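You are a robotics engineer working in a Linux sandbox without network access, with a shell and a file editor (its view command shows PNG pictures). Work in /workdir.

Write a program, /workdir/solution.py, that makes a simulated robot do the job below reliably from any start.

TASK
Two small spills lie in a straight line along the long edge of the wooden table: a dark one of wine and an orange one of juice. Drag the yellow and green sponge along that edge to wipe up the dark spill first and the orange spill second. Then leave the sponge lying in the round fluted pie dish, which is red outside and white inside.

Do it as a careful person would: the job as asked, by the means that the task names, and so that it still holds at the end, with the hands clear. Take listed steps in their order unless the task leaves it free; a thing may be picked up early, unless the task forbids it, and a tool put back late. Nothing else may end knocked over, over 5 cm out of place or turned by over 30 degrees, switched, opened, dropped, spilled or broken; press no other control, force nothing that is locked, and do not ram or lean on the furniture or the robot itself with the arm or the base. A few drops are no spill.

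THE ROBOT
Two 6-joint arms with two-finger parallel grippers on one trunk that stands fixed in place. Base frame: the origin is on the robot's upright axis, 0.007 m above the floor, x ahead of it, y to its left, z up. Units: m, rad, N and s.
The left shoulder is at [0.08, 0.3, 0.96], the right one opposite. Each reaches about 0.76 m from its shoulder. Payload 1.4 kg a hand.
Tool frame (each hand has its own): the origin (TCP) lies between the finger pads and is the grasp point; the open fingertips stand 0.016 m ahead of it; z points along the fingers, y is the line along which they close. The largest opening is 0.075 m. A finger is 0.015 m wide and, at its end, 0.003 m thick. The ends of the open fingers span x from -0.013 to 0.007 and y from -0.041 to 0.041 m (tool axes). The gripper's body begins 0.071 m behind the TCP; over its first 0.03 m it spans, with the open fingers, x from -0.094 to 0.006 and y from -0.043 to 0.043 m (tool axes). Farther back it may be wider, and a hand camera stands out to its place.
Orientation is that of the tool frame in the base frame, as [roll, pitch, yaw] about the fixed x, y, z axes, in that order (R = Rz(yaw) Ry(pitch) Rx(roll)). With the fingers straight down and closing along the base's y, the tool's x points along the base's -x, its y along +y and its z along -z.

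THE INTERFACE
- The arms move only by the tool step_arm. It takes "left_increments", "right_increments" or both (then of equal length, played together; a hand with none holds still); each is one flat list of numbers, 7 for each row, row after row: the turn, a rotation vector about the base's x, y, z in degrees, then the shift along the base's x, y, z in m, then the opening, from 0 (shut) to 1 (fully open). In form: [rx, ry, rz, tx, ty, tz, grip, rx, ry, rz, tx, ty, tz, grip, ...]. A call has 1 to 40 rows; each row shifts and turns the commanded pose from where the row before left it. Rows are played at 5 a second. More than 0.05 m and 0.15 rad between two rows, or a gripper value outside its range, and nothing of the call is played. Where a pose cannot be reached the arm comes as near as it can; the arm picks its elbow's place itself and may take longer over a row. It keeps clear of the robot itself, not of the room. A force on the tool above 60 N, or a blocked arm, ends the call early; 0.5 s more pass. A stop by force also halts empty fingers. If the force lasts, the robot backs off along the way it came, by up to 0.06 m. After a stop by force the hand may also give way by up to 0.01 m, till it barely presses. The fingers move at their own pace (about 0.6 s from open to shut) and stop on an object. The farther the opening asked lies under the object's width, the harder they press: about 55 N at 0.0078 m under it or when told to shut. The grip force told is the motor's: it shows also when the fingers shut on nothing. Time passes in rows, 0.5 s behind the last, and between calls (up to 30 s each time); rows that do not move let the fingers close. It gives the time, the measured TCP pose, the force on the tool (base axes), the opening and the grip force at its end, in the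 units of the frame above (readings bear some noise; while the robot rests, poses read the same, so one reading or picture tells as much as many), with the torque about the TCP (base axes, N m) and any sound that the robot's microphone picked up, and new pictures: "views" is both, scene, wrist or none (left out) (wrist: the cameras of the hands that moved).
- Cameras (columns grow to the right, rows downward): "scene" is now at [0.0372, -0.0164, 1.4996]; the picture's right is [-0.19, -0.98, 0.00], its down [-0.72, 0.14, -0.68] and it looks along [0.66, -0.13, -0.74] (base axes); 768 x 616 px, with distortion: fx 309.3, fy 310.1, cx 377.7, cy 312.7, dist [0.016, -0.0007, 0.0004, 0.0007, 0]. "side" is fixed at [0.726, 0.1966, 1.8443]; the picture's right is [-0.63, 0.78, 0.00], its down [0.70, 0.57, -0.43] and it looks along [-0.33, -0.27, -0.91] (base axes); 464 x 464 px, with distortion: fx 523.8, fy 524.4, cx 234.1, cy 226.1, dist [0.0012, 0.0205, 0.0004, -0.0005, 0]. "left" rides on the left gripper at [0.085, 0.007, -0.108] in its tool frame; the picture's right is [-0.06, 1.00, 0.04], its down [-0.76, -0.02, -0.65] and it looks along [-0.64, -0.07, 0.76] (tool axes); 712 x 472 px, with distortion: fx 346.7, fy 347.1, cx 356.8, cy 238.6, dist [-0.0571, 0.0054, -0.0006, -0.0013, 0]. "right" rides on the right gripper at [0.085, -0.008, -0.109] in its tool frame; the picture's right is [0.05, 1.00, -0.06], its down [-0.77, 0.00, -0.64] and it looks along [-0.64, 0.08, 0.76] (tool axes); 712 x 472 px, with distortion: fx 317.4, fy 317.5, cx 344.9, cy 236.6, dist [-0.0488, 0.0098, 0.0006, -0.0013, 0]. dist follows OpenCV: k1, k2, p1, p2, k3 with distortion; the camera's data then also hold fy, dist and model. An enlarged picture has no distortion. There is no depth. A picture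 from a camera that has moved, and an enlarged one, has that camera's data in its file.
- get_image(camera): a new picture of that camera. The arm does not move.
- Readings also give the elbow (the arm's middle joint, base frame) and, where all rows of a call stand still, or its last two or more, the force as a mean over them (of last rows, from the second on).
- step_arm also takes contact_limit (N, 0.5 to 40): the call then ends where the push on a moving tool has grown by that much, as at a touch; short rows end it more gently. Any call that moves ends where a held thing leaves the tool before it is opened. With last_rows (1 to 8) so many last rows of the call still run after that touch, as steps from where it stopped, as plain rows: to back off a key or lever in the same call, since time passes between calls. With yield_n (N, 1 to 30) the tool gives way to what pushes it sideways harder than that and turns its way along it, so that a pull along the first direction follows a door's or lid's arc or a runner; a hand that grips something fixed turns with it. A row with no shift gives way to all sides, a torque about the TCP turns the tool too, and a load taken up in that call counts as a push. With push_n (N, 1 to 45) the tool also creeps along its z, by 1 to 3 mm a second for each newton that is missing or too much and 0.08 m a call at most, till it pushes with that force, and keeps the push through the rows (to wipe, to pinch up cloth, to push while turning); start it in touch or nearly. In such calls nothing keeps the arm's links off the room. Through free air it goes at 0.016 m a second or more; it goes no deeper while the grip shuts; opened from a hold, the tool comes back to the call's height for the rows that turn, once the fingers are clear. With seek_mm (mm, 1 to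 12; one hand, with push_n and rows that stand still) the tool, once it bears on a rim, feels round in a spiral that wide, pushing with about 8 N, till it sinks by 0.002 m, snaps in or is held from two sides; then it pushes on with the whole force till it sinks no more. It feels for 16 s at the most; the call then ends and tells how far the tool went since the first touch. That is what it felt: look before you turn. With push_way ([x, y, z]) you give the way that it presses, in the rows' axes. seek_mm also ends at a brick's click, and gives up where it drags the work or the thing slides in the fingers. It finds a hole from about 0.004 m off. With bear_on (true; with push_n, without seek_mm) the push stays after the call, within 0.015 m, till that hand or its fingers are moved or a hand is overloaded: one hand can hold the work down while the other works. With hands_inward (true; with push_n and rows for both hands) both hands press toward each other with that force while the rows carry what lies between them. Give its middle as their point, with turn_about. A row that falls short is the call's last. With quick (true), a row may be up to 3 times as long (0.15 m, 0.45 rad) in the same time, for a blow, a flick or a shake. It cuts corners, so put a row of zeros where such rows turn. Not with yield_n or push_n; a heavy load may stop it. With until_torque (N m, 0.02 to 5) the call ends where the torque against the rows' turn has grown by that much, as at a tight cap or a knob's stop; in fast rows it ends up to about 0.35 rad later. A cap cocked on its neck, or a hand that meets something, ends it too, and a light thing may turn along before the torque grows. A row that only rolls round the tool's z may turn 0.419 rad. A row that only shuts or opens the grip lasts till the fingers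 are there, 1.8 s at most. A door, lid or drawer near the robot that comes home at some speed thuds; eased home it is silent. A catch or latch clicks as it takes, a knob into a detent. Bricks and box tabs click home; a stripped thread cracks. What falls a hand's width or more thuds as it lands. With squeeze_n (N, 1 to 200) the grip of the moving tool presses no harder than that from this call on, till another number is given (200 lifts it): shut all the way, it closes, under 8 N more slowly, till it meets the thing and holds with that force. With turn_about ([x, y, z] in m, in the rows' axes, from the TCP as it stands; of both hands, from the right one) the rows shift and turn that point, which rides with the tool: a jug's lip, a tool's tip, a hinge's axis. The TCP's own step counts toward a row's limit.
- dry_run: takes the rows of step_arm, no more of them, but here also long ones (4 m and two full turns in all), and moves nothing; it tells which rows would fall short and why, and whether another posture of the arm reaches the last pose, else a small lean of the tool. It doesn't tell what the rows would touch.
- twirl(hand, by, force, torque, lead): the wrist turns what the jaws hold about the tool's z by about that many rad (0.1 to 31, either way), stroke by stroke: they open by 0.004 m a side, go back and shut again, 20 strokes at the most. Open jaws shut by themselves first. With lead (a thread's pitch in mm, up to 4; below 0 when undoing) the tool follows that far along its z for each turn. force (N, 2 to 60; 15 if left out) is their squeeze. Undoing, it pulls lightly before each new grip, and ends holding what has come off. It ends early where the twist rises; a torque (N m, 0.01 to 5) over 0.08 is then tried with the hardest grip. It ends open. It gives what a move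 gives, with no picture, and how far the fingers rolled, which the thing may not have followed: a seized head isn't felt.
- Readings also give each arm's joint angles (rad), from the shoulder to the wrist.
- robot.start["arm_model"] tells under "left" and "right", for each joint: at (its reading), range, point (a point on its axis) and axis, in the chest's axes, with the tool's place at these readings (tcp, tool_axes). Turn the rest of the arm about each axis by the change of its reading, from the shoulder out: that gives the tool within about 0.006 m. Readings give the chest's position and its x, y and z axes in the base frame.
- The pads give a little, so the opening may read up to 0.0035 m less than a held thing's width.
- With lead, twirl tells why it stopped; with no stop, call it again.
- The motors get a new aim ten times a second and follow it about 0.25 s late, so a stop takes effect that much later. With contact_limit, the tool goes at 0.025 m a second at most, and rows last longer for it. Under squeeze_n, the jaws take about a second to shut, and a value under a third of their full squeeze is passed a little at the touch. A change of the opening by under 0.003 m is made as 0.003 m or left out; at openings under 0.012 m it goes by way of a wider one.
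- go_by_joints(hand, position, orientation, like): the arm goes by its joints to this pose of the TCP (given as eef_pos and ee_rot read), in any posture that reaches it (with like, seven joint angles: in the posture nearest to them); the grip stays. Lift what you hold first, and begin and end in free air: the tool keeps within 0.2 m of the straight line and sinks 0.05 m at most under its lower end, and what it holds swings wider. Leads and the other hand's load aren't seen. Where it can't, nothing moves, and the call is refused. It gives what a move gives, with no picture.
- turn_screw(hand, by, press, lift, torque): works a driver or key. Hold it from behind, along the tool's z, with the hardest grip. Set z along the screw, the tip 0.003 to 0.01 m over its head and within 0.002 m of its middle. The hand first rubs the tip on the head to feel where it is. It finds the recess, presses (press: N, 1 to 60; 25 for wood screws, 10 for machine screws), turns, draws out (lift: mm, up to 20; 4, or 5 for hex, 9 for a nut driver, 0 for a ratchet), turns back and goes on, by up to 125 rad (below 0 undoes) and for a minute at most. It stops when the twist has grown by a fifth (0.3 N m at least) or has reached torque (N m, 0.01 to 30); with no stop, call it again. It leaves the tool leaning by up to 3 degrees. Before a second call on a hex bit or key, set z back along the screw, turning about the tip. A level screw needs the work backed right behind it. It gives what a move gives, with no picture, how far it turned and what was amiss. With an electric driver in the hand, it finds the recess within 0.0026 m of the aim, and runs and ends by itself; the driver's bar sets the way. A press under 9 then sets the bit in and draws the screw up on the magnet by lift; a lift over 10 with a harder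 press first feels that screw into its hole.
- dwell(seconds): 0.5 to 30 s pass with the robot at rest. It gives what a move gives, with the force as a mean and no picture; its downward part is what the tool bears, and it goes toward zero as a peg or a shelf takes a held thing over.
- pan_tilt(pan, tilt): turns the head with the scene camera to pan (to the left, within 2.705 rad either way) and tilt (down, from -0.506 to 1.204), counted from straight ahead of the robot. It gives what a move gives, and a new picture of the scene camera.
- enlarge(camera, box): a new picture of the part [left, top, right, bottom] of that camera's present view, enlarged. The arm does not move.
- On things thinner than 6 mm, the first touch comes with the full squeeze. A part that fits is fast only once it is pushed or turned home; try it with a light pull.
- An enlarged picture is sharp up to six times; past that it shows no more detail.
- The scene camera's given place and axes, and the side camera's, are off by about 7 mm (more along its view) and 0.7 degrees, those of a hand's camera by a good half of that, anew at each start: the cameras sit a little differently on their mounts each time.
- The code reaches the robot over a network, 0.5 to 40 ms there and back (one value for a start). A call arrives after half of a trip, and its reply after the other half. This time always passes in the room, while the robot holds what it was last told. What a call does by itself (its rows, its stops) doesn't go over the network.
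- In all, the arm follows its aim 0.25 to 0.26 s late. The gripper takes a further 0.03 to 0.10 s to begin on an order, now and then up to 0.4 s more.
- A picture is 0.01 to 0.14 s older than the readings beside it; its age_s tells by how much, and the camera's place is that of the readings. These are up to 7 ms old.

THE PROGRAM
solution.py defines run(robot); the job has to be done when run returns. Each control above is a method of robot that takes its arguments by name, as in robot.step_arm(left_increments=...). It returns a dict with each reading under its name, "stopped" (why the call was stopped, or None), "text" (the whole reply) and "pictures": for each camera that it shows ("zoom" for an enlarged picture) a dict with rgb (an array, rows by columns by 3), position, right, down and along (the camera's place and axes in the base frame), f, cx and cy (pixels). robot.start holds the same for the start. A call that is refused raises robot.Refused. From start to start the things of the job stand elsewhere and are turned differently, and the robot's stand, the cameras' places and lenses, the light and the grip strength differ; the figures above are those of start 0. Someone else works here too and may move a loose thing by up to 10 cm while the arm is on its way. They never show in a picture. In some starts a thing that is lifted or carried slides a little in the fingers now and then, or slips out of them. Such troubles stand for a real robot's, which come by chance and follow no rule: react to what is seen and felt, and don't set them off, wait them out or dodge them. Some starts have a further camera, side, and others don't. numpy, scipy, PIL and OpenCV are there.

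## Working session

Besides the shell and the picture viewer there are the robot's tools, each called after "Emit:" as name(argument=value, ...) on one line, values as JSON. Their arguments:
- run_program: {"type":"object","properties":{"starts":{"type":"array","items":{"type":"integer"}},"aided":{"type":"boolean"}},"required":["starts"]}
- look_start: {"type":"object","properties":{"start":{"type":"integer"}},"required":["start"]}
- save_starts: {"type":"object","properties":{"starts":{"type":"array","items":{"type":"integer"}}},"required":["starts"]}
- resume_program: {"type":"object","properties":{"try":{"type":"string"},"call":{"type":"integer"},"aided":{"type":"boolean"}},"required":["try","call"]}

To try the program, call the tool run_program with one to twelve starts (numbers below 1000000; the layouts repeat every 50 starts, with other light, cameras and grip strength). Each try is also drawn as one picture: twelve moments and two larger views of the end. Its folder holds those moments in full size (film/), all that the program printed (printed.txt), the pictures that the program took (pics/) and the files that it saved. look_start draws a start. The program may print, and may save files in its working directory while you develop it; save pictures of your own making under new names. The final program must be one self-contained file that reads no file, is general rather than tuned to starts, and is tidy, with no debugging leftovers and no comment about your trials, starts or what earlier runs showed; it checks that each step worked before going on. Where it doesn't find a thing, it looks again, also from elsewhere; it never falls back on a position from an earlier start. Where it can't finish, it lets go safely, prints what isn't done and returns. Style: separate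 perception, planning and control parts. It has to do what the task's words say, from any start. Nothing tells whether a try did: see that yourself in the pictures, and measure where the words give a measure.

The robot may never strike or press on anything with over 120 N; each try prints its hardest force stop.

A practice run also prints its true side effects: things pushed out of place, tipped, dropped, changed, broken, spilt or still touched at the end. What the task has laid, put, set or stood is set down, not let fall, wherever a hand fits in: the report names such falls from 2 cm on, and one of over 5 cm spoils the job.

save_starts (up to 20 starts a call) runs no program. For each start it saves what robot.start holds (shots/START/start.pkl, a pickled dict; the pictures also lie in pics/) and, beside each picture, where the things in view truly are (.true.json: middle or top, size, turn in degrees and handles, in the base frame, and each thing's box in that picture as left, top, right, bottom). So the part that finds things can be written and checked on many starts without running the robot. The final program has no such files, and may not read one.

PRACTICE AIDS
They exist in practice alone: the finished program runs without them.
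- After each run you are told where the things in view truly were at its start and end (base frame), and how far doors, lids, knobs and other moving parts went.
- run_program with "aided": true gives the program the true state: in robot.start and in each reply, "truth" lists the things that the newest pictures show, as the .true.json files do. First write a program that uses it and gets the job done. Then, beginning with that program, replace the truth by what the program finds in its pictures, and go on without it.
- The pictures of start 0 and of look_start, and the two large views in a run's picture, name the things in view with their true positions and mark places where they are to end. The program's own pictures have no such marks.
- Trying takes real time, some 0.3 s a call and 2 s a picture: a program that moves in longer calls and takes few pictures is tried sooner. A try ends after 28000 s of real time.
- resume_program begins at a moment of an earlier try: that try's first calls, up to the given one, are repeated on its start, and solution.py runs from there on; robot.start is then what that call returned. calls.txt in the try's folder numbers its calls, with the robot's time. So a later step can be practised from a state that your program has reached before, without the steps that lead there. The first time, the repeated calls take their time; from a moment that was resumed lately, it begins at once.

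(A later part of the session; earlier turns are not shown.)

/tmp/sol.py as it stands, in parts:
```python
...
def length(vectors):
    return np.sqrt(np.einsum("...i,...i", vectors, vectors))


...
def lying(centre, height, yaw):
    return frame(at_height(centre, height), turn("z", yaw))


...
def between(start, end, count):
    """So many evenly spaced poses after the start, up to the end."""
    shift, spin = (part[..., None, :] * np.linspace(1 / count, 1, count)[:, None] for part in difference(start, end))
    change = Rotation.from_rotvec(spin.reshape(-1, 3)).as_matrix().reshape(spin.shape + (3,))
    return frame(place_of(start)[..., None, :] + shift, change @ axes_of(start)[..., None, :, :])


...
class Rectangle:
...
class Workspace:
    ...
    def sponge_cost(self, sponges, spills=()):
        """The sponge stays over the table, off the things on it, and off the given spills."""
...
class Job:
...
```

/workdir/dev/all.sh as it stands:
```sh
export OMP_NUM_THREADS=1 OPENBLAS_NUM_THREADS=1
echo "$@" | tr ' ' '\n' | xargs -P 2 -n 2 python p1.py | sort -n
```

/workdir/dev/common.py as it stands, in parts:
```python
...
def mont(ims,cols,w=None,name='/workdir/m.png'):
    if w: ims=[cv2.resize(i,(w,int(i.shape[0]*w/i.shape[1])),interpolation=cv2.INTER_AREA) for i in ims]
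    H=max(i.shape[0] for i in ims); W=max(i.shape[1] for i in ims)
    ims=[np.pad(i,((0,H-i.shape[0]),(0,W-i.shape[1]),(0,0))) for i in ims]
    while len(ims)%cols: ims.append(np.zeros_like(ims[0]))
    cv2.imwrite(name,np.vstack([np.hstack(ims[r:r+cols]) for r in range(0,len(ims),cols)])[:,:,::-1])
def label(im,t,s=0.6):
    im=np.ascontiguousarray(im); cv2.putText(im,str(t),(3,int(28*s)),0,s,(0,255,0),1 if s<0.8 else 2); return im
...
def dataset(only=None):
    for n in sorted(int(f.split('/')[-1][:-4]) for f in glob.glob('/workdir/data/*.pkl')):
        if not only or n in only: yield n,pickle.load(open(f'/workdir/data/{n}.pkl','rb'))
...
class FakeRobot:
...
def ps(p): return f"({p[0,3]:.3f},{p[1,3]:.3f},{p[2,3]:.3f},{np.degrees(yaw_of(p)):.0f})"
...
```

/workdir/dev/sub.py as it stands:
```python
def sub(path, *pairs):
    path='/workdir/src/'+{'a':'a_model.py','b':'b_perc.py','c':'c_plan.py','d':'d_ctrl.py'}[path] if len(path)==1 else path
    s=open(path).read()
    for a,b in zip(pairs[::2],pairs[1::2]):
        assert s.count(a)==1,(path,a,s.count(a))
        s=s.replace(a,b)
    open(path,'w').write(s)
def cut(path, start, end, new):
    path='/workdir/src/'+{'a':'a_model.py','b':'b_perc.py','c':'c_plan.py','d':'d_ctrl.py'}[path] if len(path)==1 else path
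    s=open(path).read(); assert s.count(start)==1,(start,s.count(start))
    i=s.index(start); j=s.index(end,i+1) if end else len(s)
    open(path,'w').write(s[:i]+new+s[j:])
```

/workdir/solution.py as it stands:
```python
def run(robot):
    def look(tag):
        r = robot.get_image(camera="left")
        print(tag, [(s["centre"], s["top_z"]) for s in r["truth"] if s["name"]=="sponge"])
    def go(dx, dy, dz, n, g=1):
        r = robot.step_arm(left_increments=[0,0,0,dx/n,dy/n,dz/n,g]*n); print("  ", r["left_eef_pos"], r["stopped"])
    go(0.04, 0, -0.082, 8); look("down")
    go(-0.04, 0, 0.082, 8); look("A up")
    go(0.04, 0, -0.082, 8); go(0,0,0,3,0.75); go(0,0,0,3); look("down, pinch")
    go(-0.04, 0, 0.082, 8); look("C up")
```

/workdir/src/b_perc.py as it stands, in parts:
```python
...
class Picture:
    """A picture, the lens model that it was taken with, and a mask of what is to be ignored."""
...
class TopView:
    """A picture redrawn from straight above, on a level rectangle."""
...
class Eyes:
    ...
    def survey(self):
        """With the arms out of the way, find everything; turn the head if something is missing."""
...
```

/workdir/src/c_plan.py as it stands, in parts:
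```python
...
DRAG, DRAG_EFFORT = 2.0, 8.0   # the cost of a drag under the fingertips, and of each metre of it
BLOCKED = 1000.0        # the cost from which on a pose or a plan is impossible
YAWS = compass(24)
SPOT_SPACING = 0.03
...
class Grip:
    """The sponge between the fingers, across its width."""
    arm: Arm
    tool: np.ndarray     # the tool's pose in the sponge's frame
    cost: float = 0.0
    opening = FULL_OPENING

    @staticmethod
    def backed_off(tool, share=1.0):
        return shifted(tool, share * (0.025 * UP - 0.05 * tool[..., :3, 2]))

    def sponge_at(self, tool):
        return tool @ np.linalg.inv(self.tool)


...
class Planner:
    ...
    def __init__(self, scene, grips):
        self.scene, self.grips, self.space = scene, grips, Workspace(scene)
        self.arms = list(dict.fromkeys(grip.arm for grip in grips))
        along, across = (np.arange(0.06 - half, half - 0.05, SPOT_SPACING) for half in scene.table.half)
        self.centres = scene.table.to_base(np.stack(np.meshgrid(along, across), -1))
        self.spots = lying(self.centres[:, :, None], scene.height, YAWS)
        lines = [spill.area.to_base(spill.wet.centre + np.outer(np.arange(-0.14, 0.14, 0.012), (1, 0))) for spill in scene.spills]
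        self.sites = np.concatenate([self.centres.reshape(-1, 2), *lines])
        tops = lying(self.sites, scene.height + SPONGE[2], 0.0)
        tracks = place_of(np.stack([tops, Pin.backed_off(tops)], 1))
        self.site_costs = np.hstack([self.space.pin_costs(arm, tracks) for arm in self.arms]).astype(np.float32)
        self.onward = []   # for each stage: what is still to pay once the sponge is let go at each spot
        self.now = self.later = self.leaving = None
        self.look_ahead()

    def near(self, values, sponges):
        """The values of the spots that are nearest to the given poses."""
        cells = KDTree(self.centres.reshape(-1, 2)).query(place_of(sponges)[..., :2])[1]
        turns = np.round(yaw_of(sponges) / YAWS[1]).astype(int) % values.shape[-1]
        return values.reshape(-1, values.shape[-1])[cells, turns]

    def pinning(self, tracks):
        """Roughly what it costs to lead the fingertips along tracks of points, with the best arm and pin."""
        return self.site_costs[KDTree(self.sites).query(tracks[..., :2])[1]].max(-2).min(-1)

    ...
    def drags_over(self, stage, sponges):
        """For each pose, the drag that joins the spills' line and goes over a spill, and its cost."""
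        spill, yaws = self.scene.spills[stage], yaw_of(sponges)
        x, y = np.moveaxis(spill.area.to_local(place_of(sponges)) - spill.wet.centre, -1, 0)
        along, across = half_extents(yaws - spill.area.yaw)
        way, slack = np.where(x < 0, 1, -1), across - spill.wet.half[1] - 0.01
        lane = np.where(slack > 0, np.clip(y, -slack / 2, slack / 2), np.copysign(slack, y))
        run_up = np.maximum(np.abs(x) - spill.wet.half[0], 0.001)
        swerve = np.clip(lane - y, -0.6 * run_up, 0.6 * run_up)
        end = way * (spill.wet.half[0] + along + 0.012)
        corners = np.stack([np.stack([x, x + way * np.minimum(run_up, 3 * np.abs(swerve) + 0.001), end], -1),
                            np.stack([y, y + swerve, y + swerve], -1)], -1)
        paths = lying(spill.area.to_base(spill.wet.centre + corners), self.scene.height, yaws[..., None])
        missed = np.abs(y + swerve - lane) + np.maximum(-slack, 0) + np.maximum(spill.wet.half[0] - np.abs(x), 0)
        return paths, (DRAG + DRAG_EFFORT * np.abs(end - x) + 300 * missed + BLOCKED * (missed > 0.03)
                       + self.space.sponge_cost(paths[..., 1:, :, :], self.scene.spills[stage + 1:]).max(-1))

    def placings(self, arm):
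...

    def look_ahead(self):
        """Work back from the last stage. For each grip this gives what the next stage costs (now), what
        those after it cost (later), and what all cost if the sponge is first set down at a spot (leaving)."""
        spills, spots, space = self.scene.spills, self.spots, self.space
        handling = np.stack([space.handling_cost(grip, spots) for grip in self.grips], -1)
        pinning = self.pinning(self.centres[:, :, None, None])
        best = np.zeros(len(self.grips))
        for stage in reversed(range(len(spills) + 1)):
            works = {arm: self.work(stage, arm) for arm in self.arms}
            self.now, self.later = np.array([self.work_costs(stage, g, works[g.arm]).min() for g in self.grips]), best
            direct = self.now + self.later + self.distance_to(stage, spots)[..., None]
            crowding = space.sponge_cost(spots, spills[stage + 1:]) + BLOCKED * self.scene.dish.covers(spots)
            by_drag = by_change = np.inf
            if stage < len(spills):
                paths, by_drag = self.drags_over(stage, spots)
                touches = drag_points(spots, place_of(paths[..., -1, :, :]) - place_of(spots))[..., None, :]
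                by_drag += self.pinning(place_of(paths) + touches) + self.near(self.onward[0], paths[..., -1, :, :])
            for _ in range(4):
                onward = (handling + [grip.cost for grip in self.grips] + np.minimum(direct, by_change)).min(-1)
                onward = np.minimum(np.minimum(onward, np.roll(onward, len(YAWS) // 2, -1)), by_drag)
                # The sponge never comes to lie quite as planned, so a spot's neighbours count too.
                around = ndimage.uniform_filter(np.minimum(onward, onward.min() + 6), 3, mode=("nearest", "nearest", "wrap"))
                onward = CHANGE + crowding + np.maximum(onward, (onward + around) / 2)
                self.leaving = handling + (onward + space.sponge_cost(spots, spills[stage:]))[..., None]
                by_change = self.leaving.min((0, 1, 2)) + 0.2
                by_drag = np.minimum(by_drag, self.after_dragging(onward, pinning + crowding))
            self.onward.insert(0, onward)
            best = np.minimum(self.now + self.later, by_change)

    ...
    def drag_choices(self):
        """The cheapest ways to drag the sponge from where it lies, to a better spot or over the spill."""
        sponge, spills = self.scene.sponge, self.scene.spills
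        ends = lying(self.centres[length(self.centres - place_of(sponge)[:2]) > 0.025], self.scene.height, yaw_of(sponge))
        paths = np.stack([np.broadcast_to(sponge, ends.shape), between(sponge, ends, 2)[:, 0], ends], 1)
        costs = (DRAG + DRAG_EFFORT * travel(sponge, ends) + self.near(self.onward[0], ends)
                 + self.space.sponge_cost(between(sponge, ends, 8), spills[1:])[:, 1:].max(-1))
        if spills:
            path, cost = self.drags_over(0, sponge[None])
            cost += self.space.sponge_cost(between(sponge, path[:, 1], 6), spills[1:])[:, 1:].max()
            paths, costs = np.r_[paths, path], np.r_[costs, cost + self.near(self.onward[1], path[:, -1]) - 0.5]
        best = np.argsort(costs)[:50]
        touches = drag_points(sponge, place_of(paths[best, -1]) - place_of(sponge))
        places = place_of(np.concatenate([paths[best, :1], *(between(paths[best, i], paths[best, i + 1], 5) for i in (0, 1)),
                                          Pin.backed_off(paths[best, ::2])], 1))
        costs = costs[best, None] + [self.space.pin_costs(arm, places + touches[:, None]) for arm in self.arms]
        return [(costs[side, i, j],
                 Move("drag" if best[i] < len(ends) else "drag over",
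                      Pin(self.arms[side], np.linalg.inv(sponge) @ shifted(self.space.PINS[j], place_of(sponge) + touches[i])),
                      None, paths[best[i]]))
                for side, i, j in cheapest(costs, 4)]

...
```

```bash
cd /workdir/dev && cat p2.py p3.py p4.py; cat > v1.py <<'E'
from common import *
ims=[]
for n,d in dataset([int(a) for a in sys.argv[1:]]):
    J=Job(FakeRobot(d)); J.eyes.survey(); sc=J.scene
    p=Picture(d['table']['pictures']['zoom'])
    v=TopView(p,Rectangle(np.array([0.58,0.0]),np.pi/2,np.array([0.6,0.33])),0.9,0.0015)
    im=np.ascontiguousarray(v.rgb[:,::-1])
    for x in np.arange(0.3,0.91,0.1):
        for y in np.arange(-0.5,0.51,0.1):
            r=int((0.58+0.33-x)/0.0015); c=int((0.6-y)/0.0015); cv2.circle(im,(c,r),2,(0,255,255) if abs(y)<1e-6 else (255,255,0),-1)
    ims.append(label(im,n))
    print(n,[ (s.name,s.area.centre,s.area.half) for s in sc.spills],sc.glasses,sc.dish,ps(sc.sponge))
mont(ims,2)
E
python v1.py 24 80 81 18
```

```text
from common import *
for n,d in dataset([int(a) for a in sys.argv[1:]]):
    t=truth(d); J=Job(FakeRobot(d)); J.eyes.survey(); sc=J.scene
    J.eyes.align(lying(t['sponge'][0],t['z'],t['sponge'][1]))
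    print(n,ps(sc.sponge),sc.dish,sc.glasses,[s.area for s in sc.spills],sc.table)
    P=Planner(sc,J.holds)
    sponges = sc.sponge @ lying([0, 0], 0, compass(2))
    c=np.array([P.handling_cost(h,sponges).min() for h in J.holds])
    for g in (True,False): print(' take',[(hs(J.holds[i]),round(float(c[i]),1)) for i in np.argsort(c) if J.holds[i].gripped==g][:5])
    for st in range(3):
        W={h:P.work(st,h) for h in HANDS}
        c=np.array([P.work_costs(st,h,W[h.hand]).min() for h in J.holds])
        for H in HANDS: print(' stage',st,W[H][1].min().round(1),[(hs(J.holds[i]),round(float(c[i]),1)) for i in np.argsort(c) if J.holds[i].hand==H][:5])
from common import *
def best(P,pt,z,name):
    for hand in HANDS:
        d=pt[:2]-ARM_BASE[hand][:2]; a0=np.degrees(np.arctan2(d[1],d[0]))
        G=np.array(list(product(np.arange(-50,51,5),np.arange(30,80,2.5),np.arange(-115,116,5))))
        A=tool_axes(G[:,0]+a0,G[:,1],G[:,2]); T=frame(at_height(pt,z+0.028)-0.012*A[:,:,2],A)
        c=P.space.arm_cost(hand,T,0.)
        o=np.argsort(c)[:1]; i=o[0]
        print('  ',name,hand,round(length(d),3),G[i],c[i].round(2),'spare',solve_joints(hand,T[i])[1].round(3),(c<1000).sum(), G[c<c[i]+1].min(0),G[c<c[i]+1].max(0))
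for n,d in dataset([int(a) for a in sys.argv[1:]]):
    t=truth(d); J=Job(FakeRobot(d)); J.eyes.survey(); sc=J.scene
    J.eyes.align(lying(t['sponge'][0],t['z'],t['sponge'][1])); P=Planner(sc,J.holds)
    print(n)
    if n==18:
        for dx in (0,.01,.02,.03): best(P,place_of(sc.sponge)-[dx,0,0],sc.height,f'sponge-{dx}')
    else:
        for off in ((0,0),(-.025,.01),(.025,.01),(0,-.01)): best(P,sc.spills[1].area.to_base(np.array(off)),sc.height,f'juice{off}')
from common import *
def parts(P,hand,T,op=0.):
    j,sp=solve_joints(hand,T); c,r=arm_spheres(hand,j,op); sc=P.scene
    tg=(c[...,2]-sc.height-r).min(-1)
    gg=np.min([(np.hypot(np.maximum(length(c[...,:2]-g)-0.04,0),np.maximum(c[...,2]-sc.height-0.105,0))-r).min(-1) for g in sc.glasses],0)
    return sp,tg,gg
for n,d in dataset([18]):
    t=truth(d); J=Job(FakeRobot(d)); J.eyes.survey(); sc=J.scene
    J.eyes.align(lying(t['sponge'][0],t['z'],t['sponge'][1])); P=Planner(sc,J.holds)
    for off in (0.012,0.024,0.032):
        G=np.array(list(product(np.arange(-50,61,5),np.arange(55,80,2.5),np.arange(-115,116,5))))
        A=tool_axes(G[:,0],G[:,1],G[:,2]); T=frame(at_height(place_of(sc.sponge)-off*heading(0.2),sc.height+0.029)-0.012*A[:,:,2],A)
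        c=P.space.arm_cost('right',T,0.); sp,tg,gg=parts(P,'right',T); sp2,tg2,gg2=parts(P,'right',backed_off(T)); sp3,tg3,gg3=parts(P,'right',shifted(T,[-0.04,0.03,0]))
        for i in np.argsort(c)[:60:8]: print(off,G[i],c[i].round(1),np.array([sp[i],tg[i],gg[i]]),np.array([sp2[i],gg2[i]]),np.array([sp3[i],gg3[i]]))
18 [('wine', array([ 0.583, -0.034]), array([0.037, 0.029])), ('juice', array([0.587, 0.124]), array([0.033, 0.029]))] [array([ 0.743, -0.268]), array([0.608, 0.342])] Dish(centre=array([0.82 , 0.109]), radius=np.float64(0.12038504767063035)) (0.829,-0.170,0.900,52)
24 [('wine', array([ 0.649, -0.017]), array([0.036, 0.034])), ('juice', array([ 0.661, -0.172]), array([0.032, 0.029]))] [array([0.506, 0.209]), array([ 0.61 , -0.373]), array([ 0.315, -0.215])] Dish(centre=array([ 0.46 , -0.212]), radius=np.float64(0.11861162648359524)) (0.393,0.062,0.900,7)
80 [('wine', array([0.666, 0.113]), array([0.032, 0.03 ])), ('juice', array([ 0.684, -0.039]), array([0.027, 0.022]))] [array([0.464, 0.311]), array([ 0.61 , -0.244])] Dish(centre=array([ 0.489, -0.08 ]), radius=np.float64(0.1255385140579896)) (0.418,0.118,0.900,71)
81 [('wine', array([0.672, 0.216]), array([0.036, 0.034])), ('juice', array([0.69 , 0.057]), array([0.03 , 0.026]))] [array([0.446, 0.399]), array([ 0.682, -0.165])] Dish(centre=array([ 0.509, -0.038]), radius=np.float64(0.12922918344465578)) (0.388,0.265,0.900,114)
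```

View /workdir/m.png

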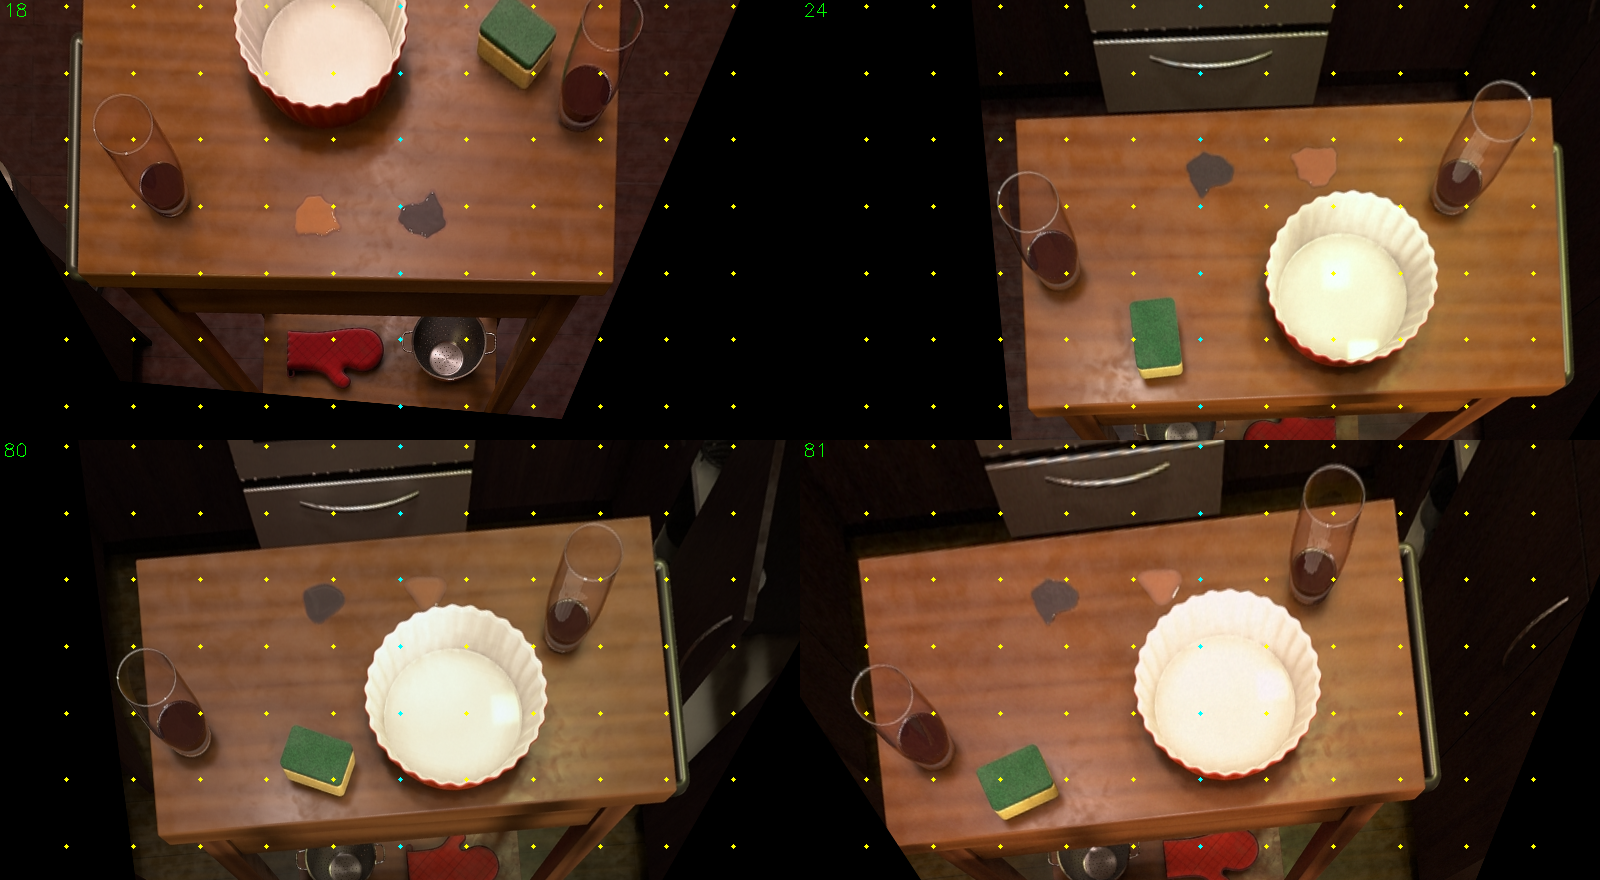

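```bash
cd /workdir/dev && python - <<'E'
from sub import *
cut('c','''    @staticmethod
    def after_dragging''','''    def look_ahead''','''    def drags_between_spots(self):
        """For each two spots: the spots on the line between them, and what it costs to drag along it."""
        cells = self.cells.data
        lines, ways = np.linspace(cells[:, None], cells, 7, axis=2), cells - cells[:, None]
        behind = 0.025 * ways / np.maximum(length(ways), SPOT_SPACING)[..., None]
        pinning = [self.pinning(tracks) for tracks in lines[:, :, ::3] - behind[:, :, None]]
        return self.cells.query(lines)[1], DRAG + DRAG_EFFORT * length(ways) + pinning

''')
sub('c','''        pinning = self.pinning(self.centres[:, :, None, None])
''','''        lines, dragging = self.drags_between_spots()
''','''            by_drag = by_change = np.inf
''','''            drags = dragging[..., None] + crowding.reshape(-1, len(YAWS))[lines].max(2)
            by_drag = by_change = np.inf
''','''self.after_dragging(onward, pinning + crowding))''','''(drags + onward.reshape(-1, len(YAWS))).min(1).reshape(onward.shape))''',
'''        cells = KDTree(self.centres.reshape(-1, 2)).query(''','''        cells = self.cells.query(''',
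'''        self.spots = lying(self.centres[:, :, None], scene.height, YAWS)
''','''        self.cells = KDTree(self.centres.reshape(-1, 2))
        self.spots = lying(self.centres[:, :, None], scene.height, YAWS)
''','''        self.sites = np.concatenate([self.centres.reshape(-1, 2), *lines])
        tops = lying(self.sites,''','''        self.sites = KDTree(np.concatenate([self.cells.data, *lines]))
        tops = lying(self.sites.data,''','KDTree(self.sites).query','self.sites.query')
E
time bash all.sh 0 4 6 12 17 24 30 31 56 57 58 74 80 81
```

```text
0 g2 | Rgrip42/0 2.9 wipe(y150 -0.16) 0.0 wipe(y150 -0.16) 0.1 place off0.04 tilt12 0.5 [2.0s]
4 g2 | Rpin(0,62,88) drag(0.491,-0.060,161) 0.6 | Lgrip42/20 0.0 wipe(y45 -0.08) 0.0 wipe(y45 -0.16) 0.0 place off0.00 tilt0 0.0 [2.2s]
6 g2 | Rpin(60,68,88) drag over(0.651,-0.090,174) 0.6 | Rpin(30,35,-88) drag over(0.652,-0.244,174) 0.3 | Rgrip42/0 0.4 place off0.04 tilt0 0.0 [2.5s]
12 g2 | Lgrip42/0 0.0 aside(0.634,0.093,0) 0.4 | Rpin(60,54,-70) drag over(0.660,-0.067,0) 0.6 | Rpin(30,45,88) drag over(0.664,-0.225,0) 0.1 | Rgrip35/20 0.4 place off0.01 tilt0 0.0 [2.6s]
17 g2 | Rpin(-30,73,88) drag(0.717,-0.046,94) 13.8 | Rpin(0,62,88) drag(0.479,-0.088,94) 1.3 | Lgrip42/20 0.1 wipe(y30 -0.16) 0.1 wipe(y30 -0.16) 0.0 place off0.01 tilt0 0.2 [2.1s]
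24 g3 | Rgrip42/0 0.0 aside(0.492,-0.420,-15) 0.1 | Rgrip42/0 0.1 aside(0.465,-0.481,-15) 0.0 | Rgrip25/0 0.0 aside(0.462,-0.421,0) 0.0 | Rgrip15/20 0.0 aside(0.435,-0.482,-15) 0.0 | Rgrip42/20 0.0 aside(0.462,-0.421,-15) 0.0 | Rpin(-15,35,88) drag(0.492,-0.420,-15) 0.0 | Rpin(30,54,88) drag(0.493,-0.450,-15) 0.0 | Rpin(-30,35,-88) drag(0.492,-0.420,-15) 0.0 | Rpin(-15,54,88) drag(0.493,-0.450,-15) 0.0 | Rpin(15,35,88) drag(0.492,-0.420,-15) 0.0 | Rpin(15,54,-70) drag(0.493,-0.450,-15) 0.0  [2.6s]
30 g2 | Lgrip-15/0 0.2 aside(0.380,0.128,90) 0.2 | Lgrip42/20 0.7 aside(0.674,0.214,0) 0.2 | Lpin(-15,54,70) drag over(0.686,0.043,0) 0.6 | Lpin(-45,68,-88) drag(0.697,-0.055,0) 2.1 | Rpin(15,54,70) drag over(0.689,0.038,0) 5.9 | Lpin(-15,54,-88) drag(0.619,0.149,0) 0.2 | Lgrip42/0 0.1 place off0.03 tilt0 0.0 [2.3s]
31 g2 | Lgrip25/0 0.1 aside(0.469,0.193,-15) 0.0 | Lgrip42/20 0.0 wipe(y90 -0.08) 0.3 aside(0.625,0.151,-15) 0.0 | Lpin(-30,54,-88) drag(0.669,0.035,-15) 0.0 | Lpin(-45,62,-88) drag over(0.656,0.142,-15) 0.3 | Lgrip42/20 0.2 place off0.01 tilt0 0.0 [2.2s]
56 g2 | Rpin(60,68,88) drag over(0.654,-0.083,174) 0.6 | Rpin(30,45,88) drag(0.657,-0.161,174) 0.2 | Rgrip42/20 0.1 wipe(y105 -0.08) 1.2 place off0.02 tilt0 0.0 [2.3s]
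57 g2 | Rpin(-0,54,88) drag(0.580,-0.058,23) 0.1 | Rgrip42/0 0.1 wipe(y120 -0.16) 0.0 aside(0.519,-0.031,-15) 0.1 | Lgrip42/20 0.0 wipe(y60 -0.16) 0.1 place off0.04 tilt12 0.9 [1.7s]
58 g2 | Rpin(-15,54,-88) drag(0.544,-0.278,116) 0.0 | Rgrip42/0 0.1 wipe(y105 -0.16) 0.1 aside(0.538,-0.036,-15) 0.1 | Lgrip35/20 0.2 wipe(y60 -0.08) 0.3 place off0.05 tilt24 4.9 [1.7s]
74 g2 | Rgrip42/0 0.0 aside(0.499,-0.427,-15) 0.1 | Rgrip42/0 0.1 aside(0.471,-0.488,-15) 0.0 | Rgrip25/0 0.0 aside(0.469,-0.428,-15) 0.1 | Rgrip15/20 0.0 aside(0.441,-0.489,-15) 0.0 | Rgrip42/20 0.0 aside(0.498,-0.397,15) 0.3 | Rgrip42/20 0.3 aside(0.469,-0.428,-15) 0.0 | Rpin(-15,35,88) drag(0.499,-0.427,-15) 0.0 | Rpin(30,54,88) drag(0.498,-0.397,-15) 0.0 | Rpin(15,35,88) drag(0.499,-0.427,-15) 0.0 | Rpin(-15,35,-88) drag(0.498,-0.397,-15) 0.0  [2.7s]
80 g2 | Lgrip-15/0 0.4 aside(0.395,0.098,90) 0.2 | Lgrip25/0 0.1 aside(0.395,0.098,-45) 0.0 | Lgrip42/20 0.0 wipe(y75 -0.04) 3.5 aside(0.389,0.158,30) 0.0 | Rgrip42/20 0.0 aside(0.555,-0.339,0) 1.0 | Rgrip42/20 1.0 aside(0.555,-0.339,0) 1.0 | Rpin(0,54,88) drag(0.585,-0.337,0) 0.0 | Rpin(30,54,88) drag(0.555,-0.339,0) 0.0 | Rpin(0,54,-88) drag(0.585,-0.337,0) 0.0 | Rpin(0,54,88) drag(0.555,-0.339,0) 0.0 | Rpin(45,54,88) drag(0.585,-0.337,0) 0.0  [2.1s]
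81 g2 | Lgrip25/0 0.0 aside(0.467,0.181,-30) 0.0 | Lgrip42/20 0.0 wipe(y90 -0.08) 0.6 aside(0.649,0.171,-15) 0.0 | Lpin(-30,54,-88) drag(0.695,0.026,-15) 0.1 | Lpin(-45,62,-88) drag over(0.683,0.140,-15) 0.5 | Lgrip42/20 0.5 place off0.01 tilt0 0.0 [2.3s]
real	2m26.593s
user	4m16.365s
sys	0m15.963s
```

```bash
cd /workdir/dev && python - <<'E'
from sub import *
sub('c','''        return paths, (DRAG + DRAG_EFFORT * np.abs(end - x) + 300 * missed + BLOCKED * (missed > 0.03)
                       + self.space.sponge_cost(paths[..., 1:, :, :], self.scene.spills[stage + 1:]).max(-1))
''','''        passed = np.linspace(paths[..., 1:, :, :], paths[..., :-1, :, :], 4, endpoint=False)
        return paths, (DRAG + DRAG_EFFORT * np.abs(end - x) + 300 * missed + BLOCKED * (missed > 0.03)
                       + self.space.sponge_cost(passed, self.scene.spills[stage + 1:]).max((0, -1)))
''','''            cost += self.space.sponge_cost(between(sponge, path[:, 1], 6), spills[1:])[:, 1:].max()
''','')
E
time bash all.sh 6 12 24 30 31 56 74 80
```

```text
6 g2 | Rpin(60,68,88) drag over(0.651,-0.090,174) 0.6 | Rpin(30,35,-88) drag over(0.652,-0.244,174) 0.3 | Rgrip42/0 0.4 place off0.04 tilt0 0.0 [2.5s]
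12 g2 | Lgrip42/0 0.0 aside(0.634,0.093,0) 0.4 | Rpin(60,54,-70) drag over(0.660,-0.067,0) 0.6 | Rpin(30,45,88) drag over(0.664,-0.225,0) 0.1 | Rgrip35/20 0.4 place off0.01 tilt0 0.0 [2.6s]
24 g3 | Lgrip42/20 0.0 aside(0.622,0.066,0) 0.2 | Rpin(60,54,-70) drag over(0.652,-0.094,0) 0.8 | Rpin(-15,45,70) drag over(0.661,-0.246,0) 0.7 | Rgrip42/20 1.4 place off0.00 tilt0 0.6 [2.5s]
30 g2 | Lgrip-15/0 0.2 aside(0.405,0.190,-135) 0.2 | Lgrip42/20 0.0 aside(0.674,0.214,0) 0.2 | Lpin(-15,54,70) drag over(0.686,0.043,0) 0.6 | Lpin(-45,68,-88) drag(0.697,-0.055,0) 2.1 | Rpin(15,54,70) drag over(0.689,0.038,0) 5.9 | Lpin(-15,54,-88) drag(0.619,0.149,0) 0.2 | Lgrip42/0 0.1 place off0.03 tilt0 0.0 [2.3s]
31 g2 | Lgrip25/0 0.1 aside(0.469,0.193,-15) 0.0 | Lgrip42/20 0.0 wipe(y90 -0.08) 0.3 aside(0.625,0.151,-15) 0.0 | Lpin(-30,54,-88) drag(0.669,0.035,-15) 0.0 | Lpin(-45,62,-88) drag over(0.656,0.142,-15) 0.3 | Lgrip42/20 0.2 place off0.01 tilt0 0.0 [2.3s]
56 g2 | Rpin(60,68,88) drag over(0.654,-0.083,174) 0.6 | Rpin(30,45,88) drag(0.657,-0.161,174) 0.2 | Rgrip42/20 0.1 wipe(y105 -0.08) 1.2 place off0.02 tilt0 0.0 [2.4s]
74 g2 | Lgrip42/0 0.0 aside(0.629,0.088,0) 0.2 | Rpin(60,54,-70) drag over(0.662,-0.102,0) 0.7 | Rpin(0,54,-88) drag(0.542,-0.005,0) 0.1 | Rgrip42/20 0.0 wipe(y105 -0.08) 0.8 place off0.00 tilt0 0.0 [2.6s]
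80 g2 | Lgrip-15/0 0.4 aside(0.395,0.098,90) 0.2 | Lgrip35/0 0.4 aside(0.626,0.209,0) 0.4 | Lpin(-15,45,88) drag over(0.671,0.037,0) 0.7 | Lpin(-45,62,-88) drag(0.680,-0.057,0) 0.5 | Lpin(-45,68,-88) drag over(0.672,0.030,0) 4.9 | Lpin(-15,54,-88) drag(0.571,0.144,0) 0.4 | Lgrip42/0 0.0 place off0.03 tilt0 0.0 [2.1s]
real	1m17.339s
user	2m6.186s
sys	0m8.326s
```

```bash
cd /workdir && cat src/*.py dev/trace.py > solution.py && python -c "import solution"
```

```text
(no output)
```

Emit:
run_program(starts=[2,3,5,7,8,12], aided=true)

```text
start 2: the program ran to its end; ended at 102 s after 52 calls; force stops 0; side effects: none; picture: runs/029_start2/film.png
truly, at the start (base frame, m): sponge middle [0.538, -0.132, 0.923]; pie dish middle [0.66, 0.207, 0.929], turned 100.0 degrees; wine glass middle [0.483, 0.502, 0.959], turned 62.0 degrees; wine glass middle [0.69, -0.153, 0.959], turned 94.0 degrees
truly, at the end (base frame, m): sponge middle [0.643, 0.211, 0.93]; pie dish middle [0.66, 0.207, 0.929], turned 100.0 degrees; wine glass middle [0.483, 0.502, 0.959], turned 62.0 degrees
Rpin(15,35,-88) Lgrip42/20 wipe:wine wipe:juice place

start 3: the program ran to its end; ended at 81 s after 44 calls; force stops 0; side effects: none; picture: runs/029_start3/film.png
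truly, at the start (base frame, m): sponge middle [0.54, -0.079, 0.911]; pie dish middle [0.619, 0.126, 0.919], turned 15.0 degrees; wine glass middle [0.515, 0.329, 0.948], turned 146.0 degrees; wine glass middle [0.633, -0.235, 0.948], turned 87.0 degrees
truly, at the end (base frame, m): sponge middle [0.604, 0.127, 0.919]; pie dish middle [0.619, 0.126, 0.919], turned 15.0 degrees; wine glass middle [0.515, 0.329, 0.948], turned 146.0 degrees
Lgrip42/20 wipe:wine wipe:juice place

start 5: the program ran to its end; ended at 79 s after 41 calls; force stops 0; side effects: none; picture: runs/029_start5/film.png
truly, at the start (base frame, m): sponge middle [0.597, -0.134, 0.926]; pie dish middle [0.654, 0.099, 0.932], turned -75.0 degrees; wine glass middle [0.484, 0.294, 0.962], turned 55.0 degrees; wine glass middle [0.619, -0.298, 0.962], turned 126.0 degrees
truly, at the end (base frame, m): sponge middle [0.609, 0.077, 0.933]; pie dish middle [0.654, 0.099, 0.932], turned -75.0 degrees; wine glass middle [0.484, 0.294, 0.962], turned 55.0 degrees
Rgrip42/20 wipe:wine wipe:juice place

start 7: the program ran to its end; ended at 157 s after 82 calls; force stops 0; side effects: none; picture: runs/029_start7/film.png
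truly, at the start (base frame, m): sponge middle [0.678, -0.058, 0.926]; pie dish middle [0.76, 0.123, 0.931], turned -8.0 degrees; wine glass middle [0.547, 0.352, 0.962], turned 111.0 degrees; wine glass middle [0.713, -0.248, 0.962], turned 101.0 degrees
truly, at the end (base frame, m): sponge middle [0.712, 0.138, 0.932]; pie dish middle [0.76, 0.123, 0.931], turned -8.0 degrees; wine glass middle [0.547, 0.352, 0.962], turned 111.0 degrees
Rpin(15,54,88) Rgrip42/0 wipe:wine aside Lgrip42/20 wipe:juice wipe:juice place

start 8: the program ran to its end; ended at 189 s after 115 calls; force stops 0; side effects: none; picture: runs/029_start8/film.png
truly, at the start (base frame, m): sponge middle [0.608, -0.243, 0.913]; pie dish middle [0.796, 0.057, 0.919], turned -1.0 degrees; wine glass middle [0.653, 0.34, 0.949], turned 41.0 degrees; wine glass middle [0.755, -0.336, 0.949], turned 93.0 degrees
truly, at the end (base frame, m): sponge middle [0.709, 0.094, 0.92]; pie dish middle [0.76, 0.078, 0.919], turned 3.0 degrees
Rpin(-0,45,-88) Rgrip42/0 wipe:wine aside Lgrip35/20 [the fingers did not get down beside the sponge] Lgrip42/0 wipe:juice aside Lgrip35/20 place [the left arm stopped: out of reach]

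start 12: the program ran to its end; ended at 186 s after 95 calls; force stops 0; side effects: none; picture: runs/029_start12/film.png
truly, at the start (base frame, m): sponge middle [0.359, 0.1, 0.921]; pie dish middle [0.421, -0.162, 0.927], turned -12.0 degrees; wine glass middle [0.517, 0.204, 0.957], turned -53.0 degrees; wine glass middle [0.561, -0.434, 0.957], turned -96.0 degrees
truly, at the end (base frame, m): sponge middle [0.397, -0.173, 0.928]; pie dish middle [0.421, -0.162, 0.927], turned -12.0 degrees; wine glass middle [0.561, -0.434, 0.957], turned -96.0 degrees
Lgrip42/0 aside Rpin(45,54,-70):wine Lpin(-15,54,-88):wine Lpin(-0,54,-88):wine Rpin(15,45,88):juice Rgrip42/20 place
```

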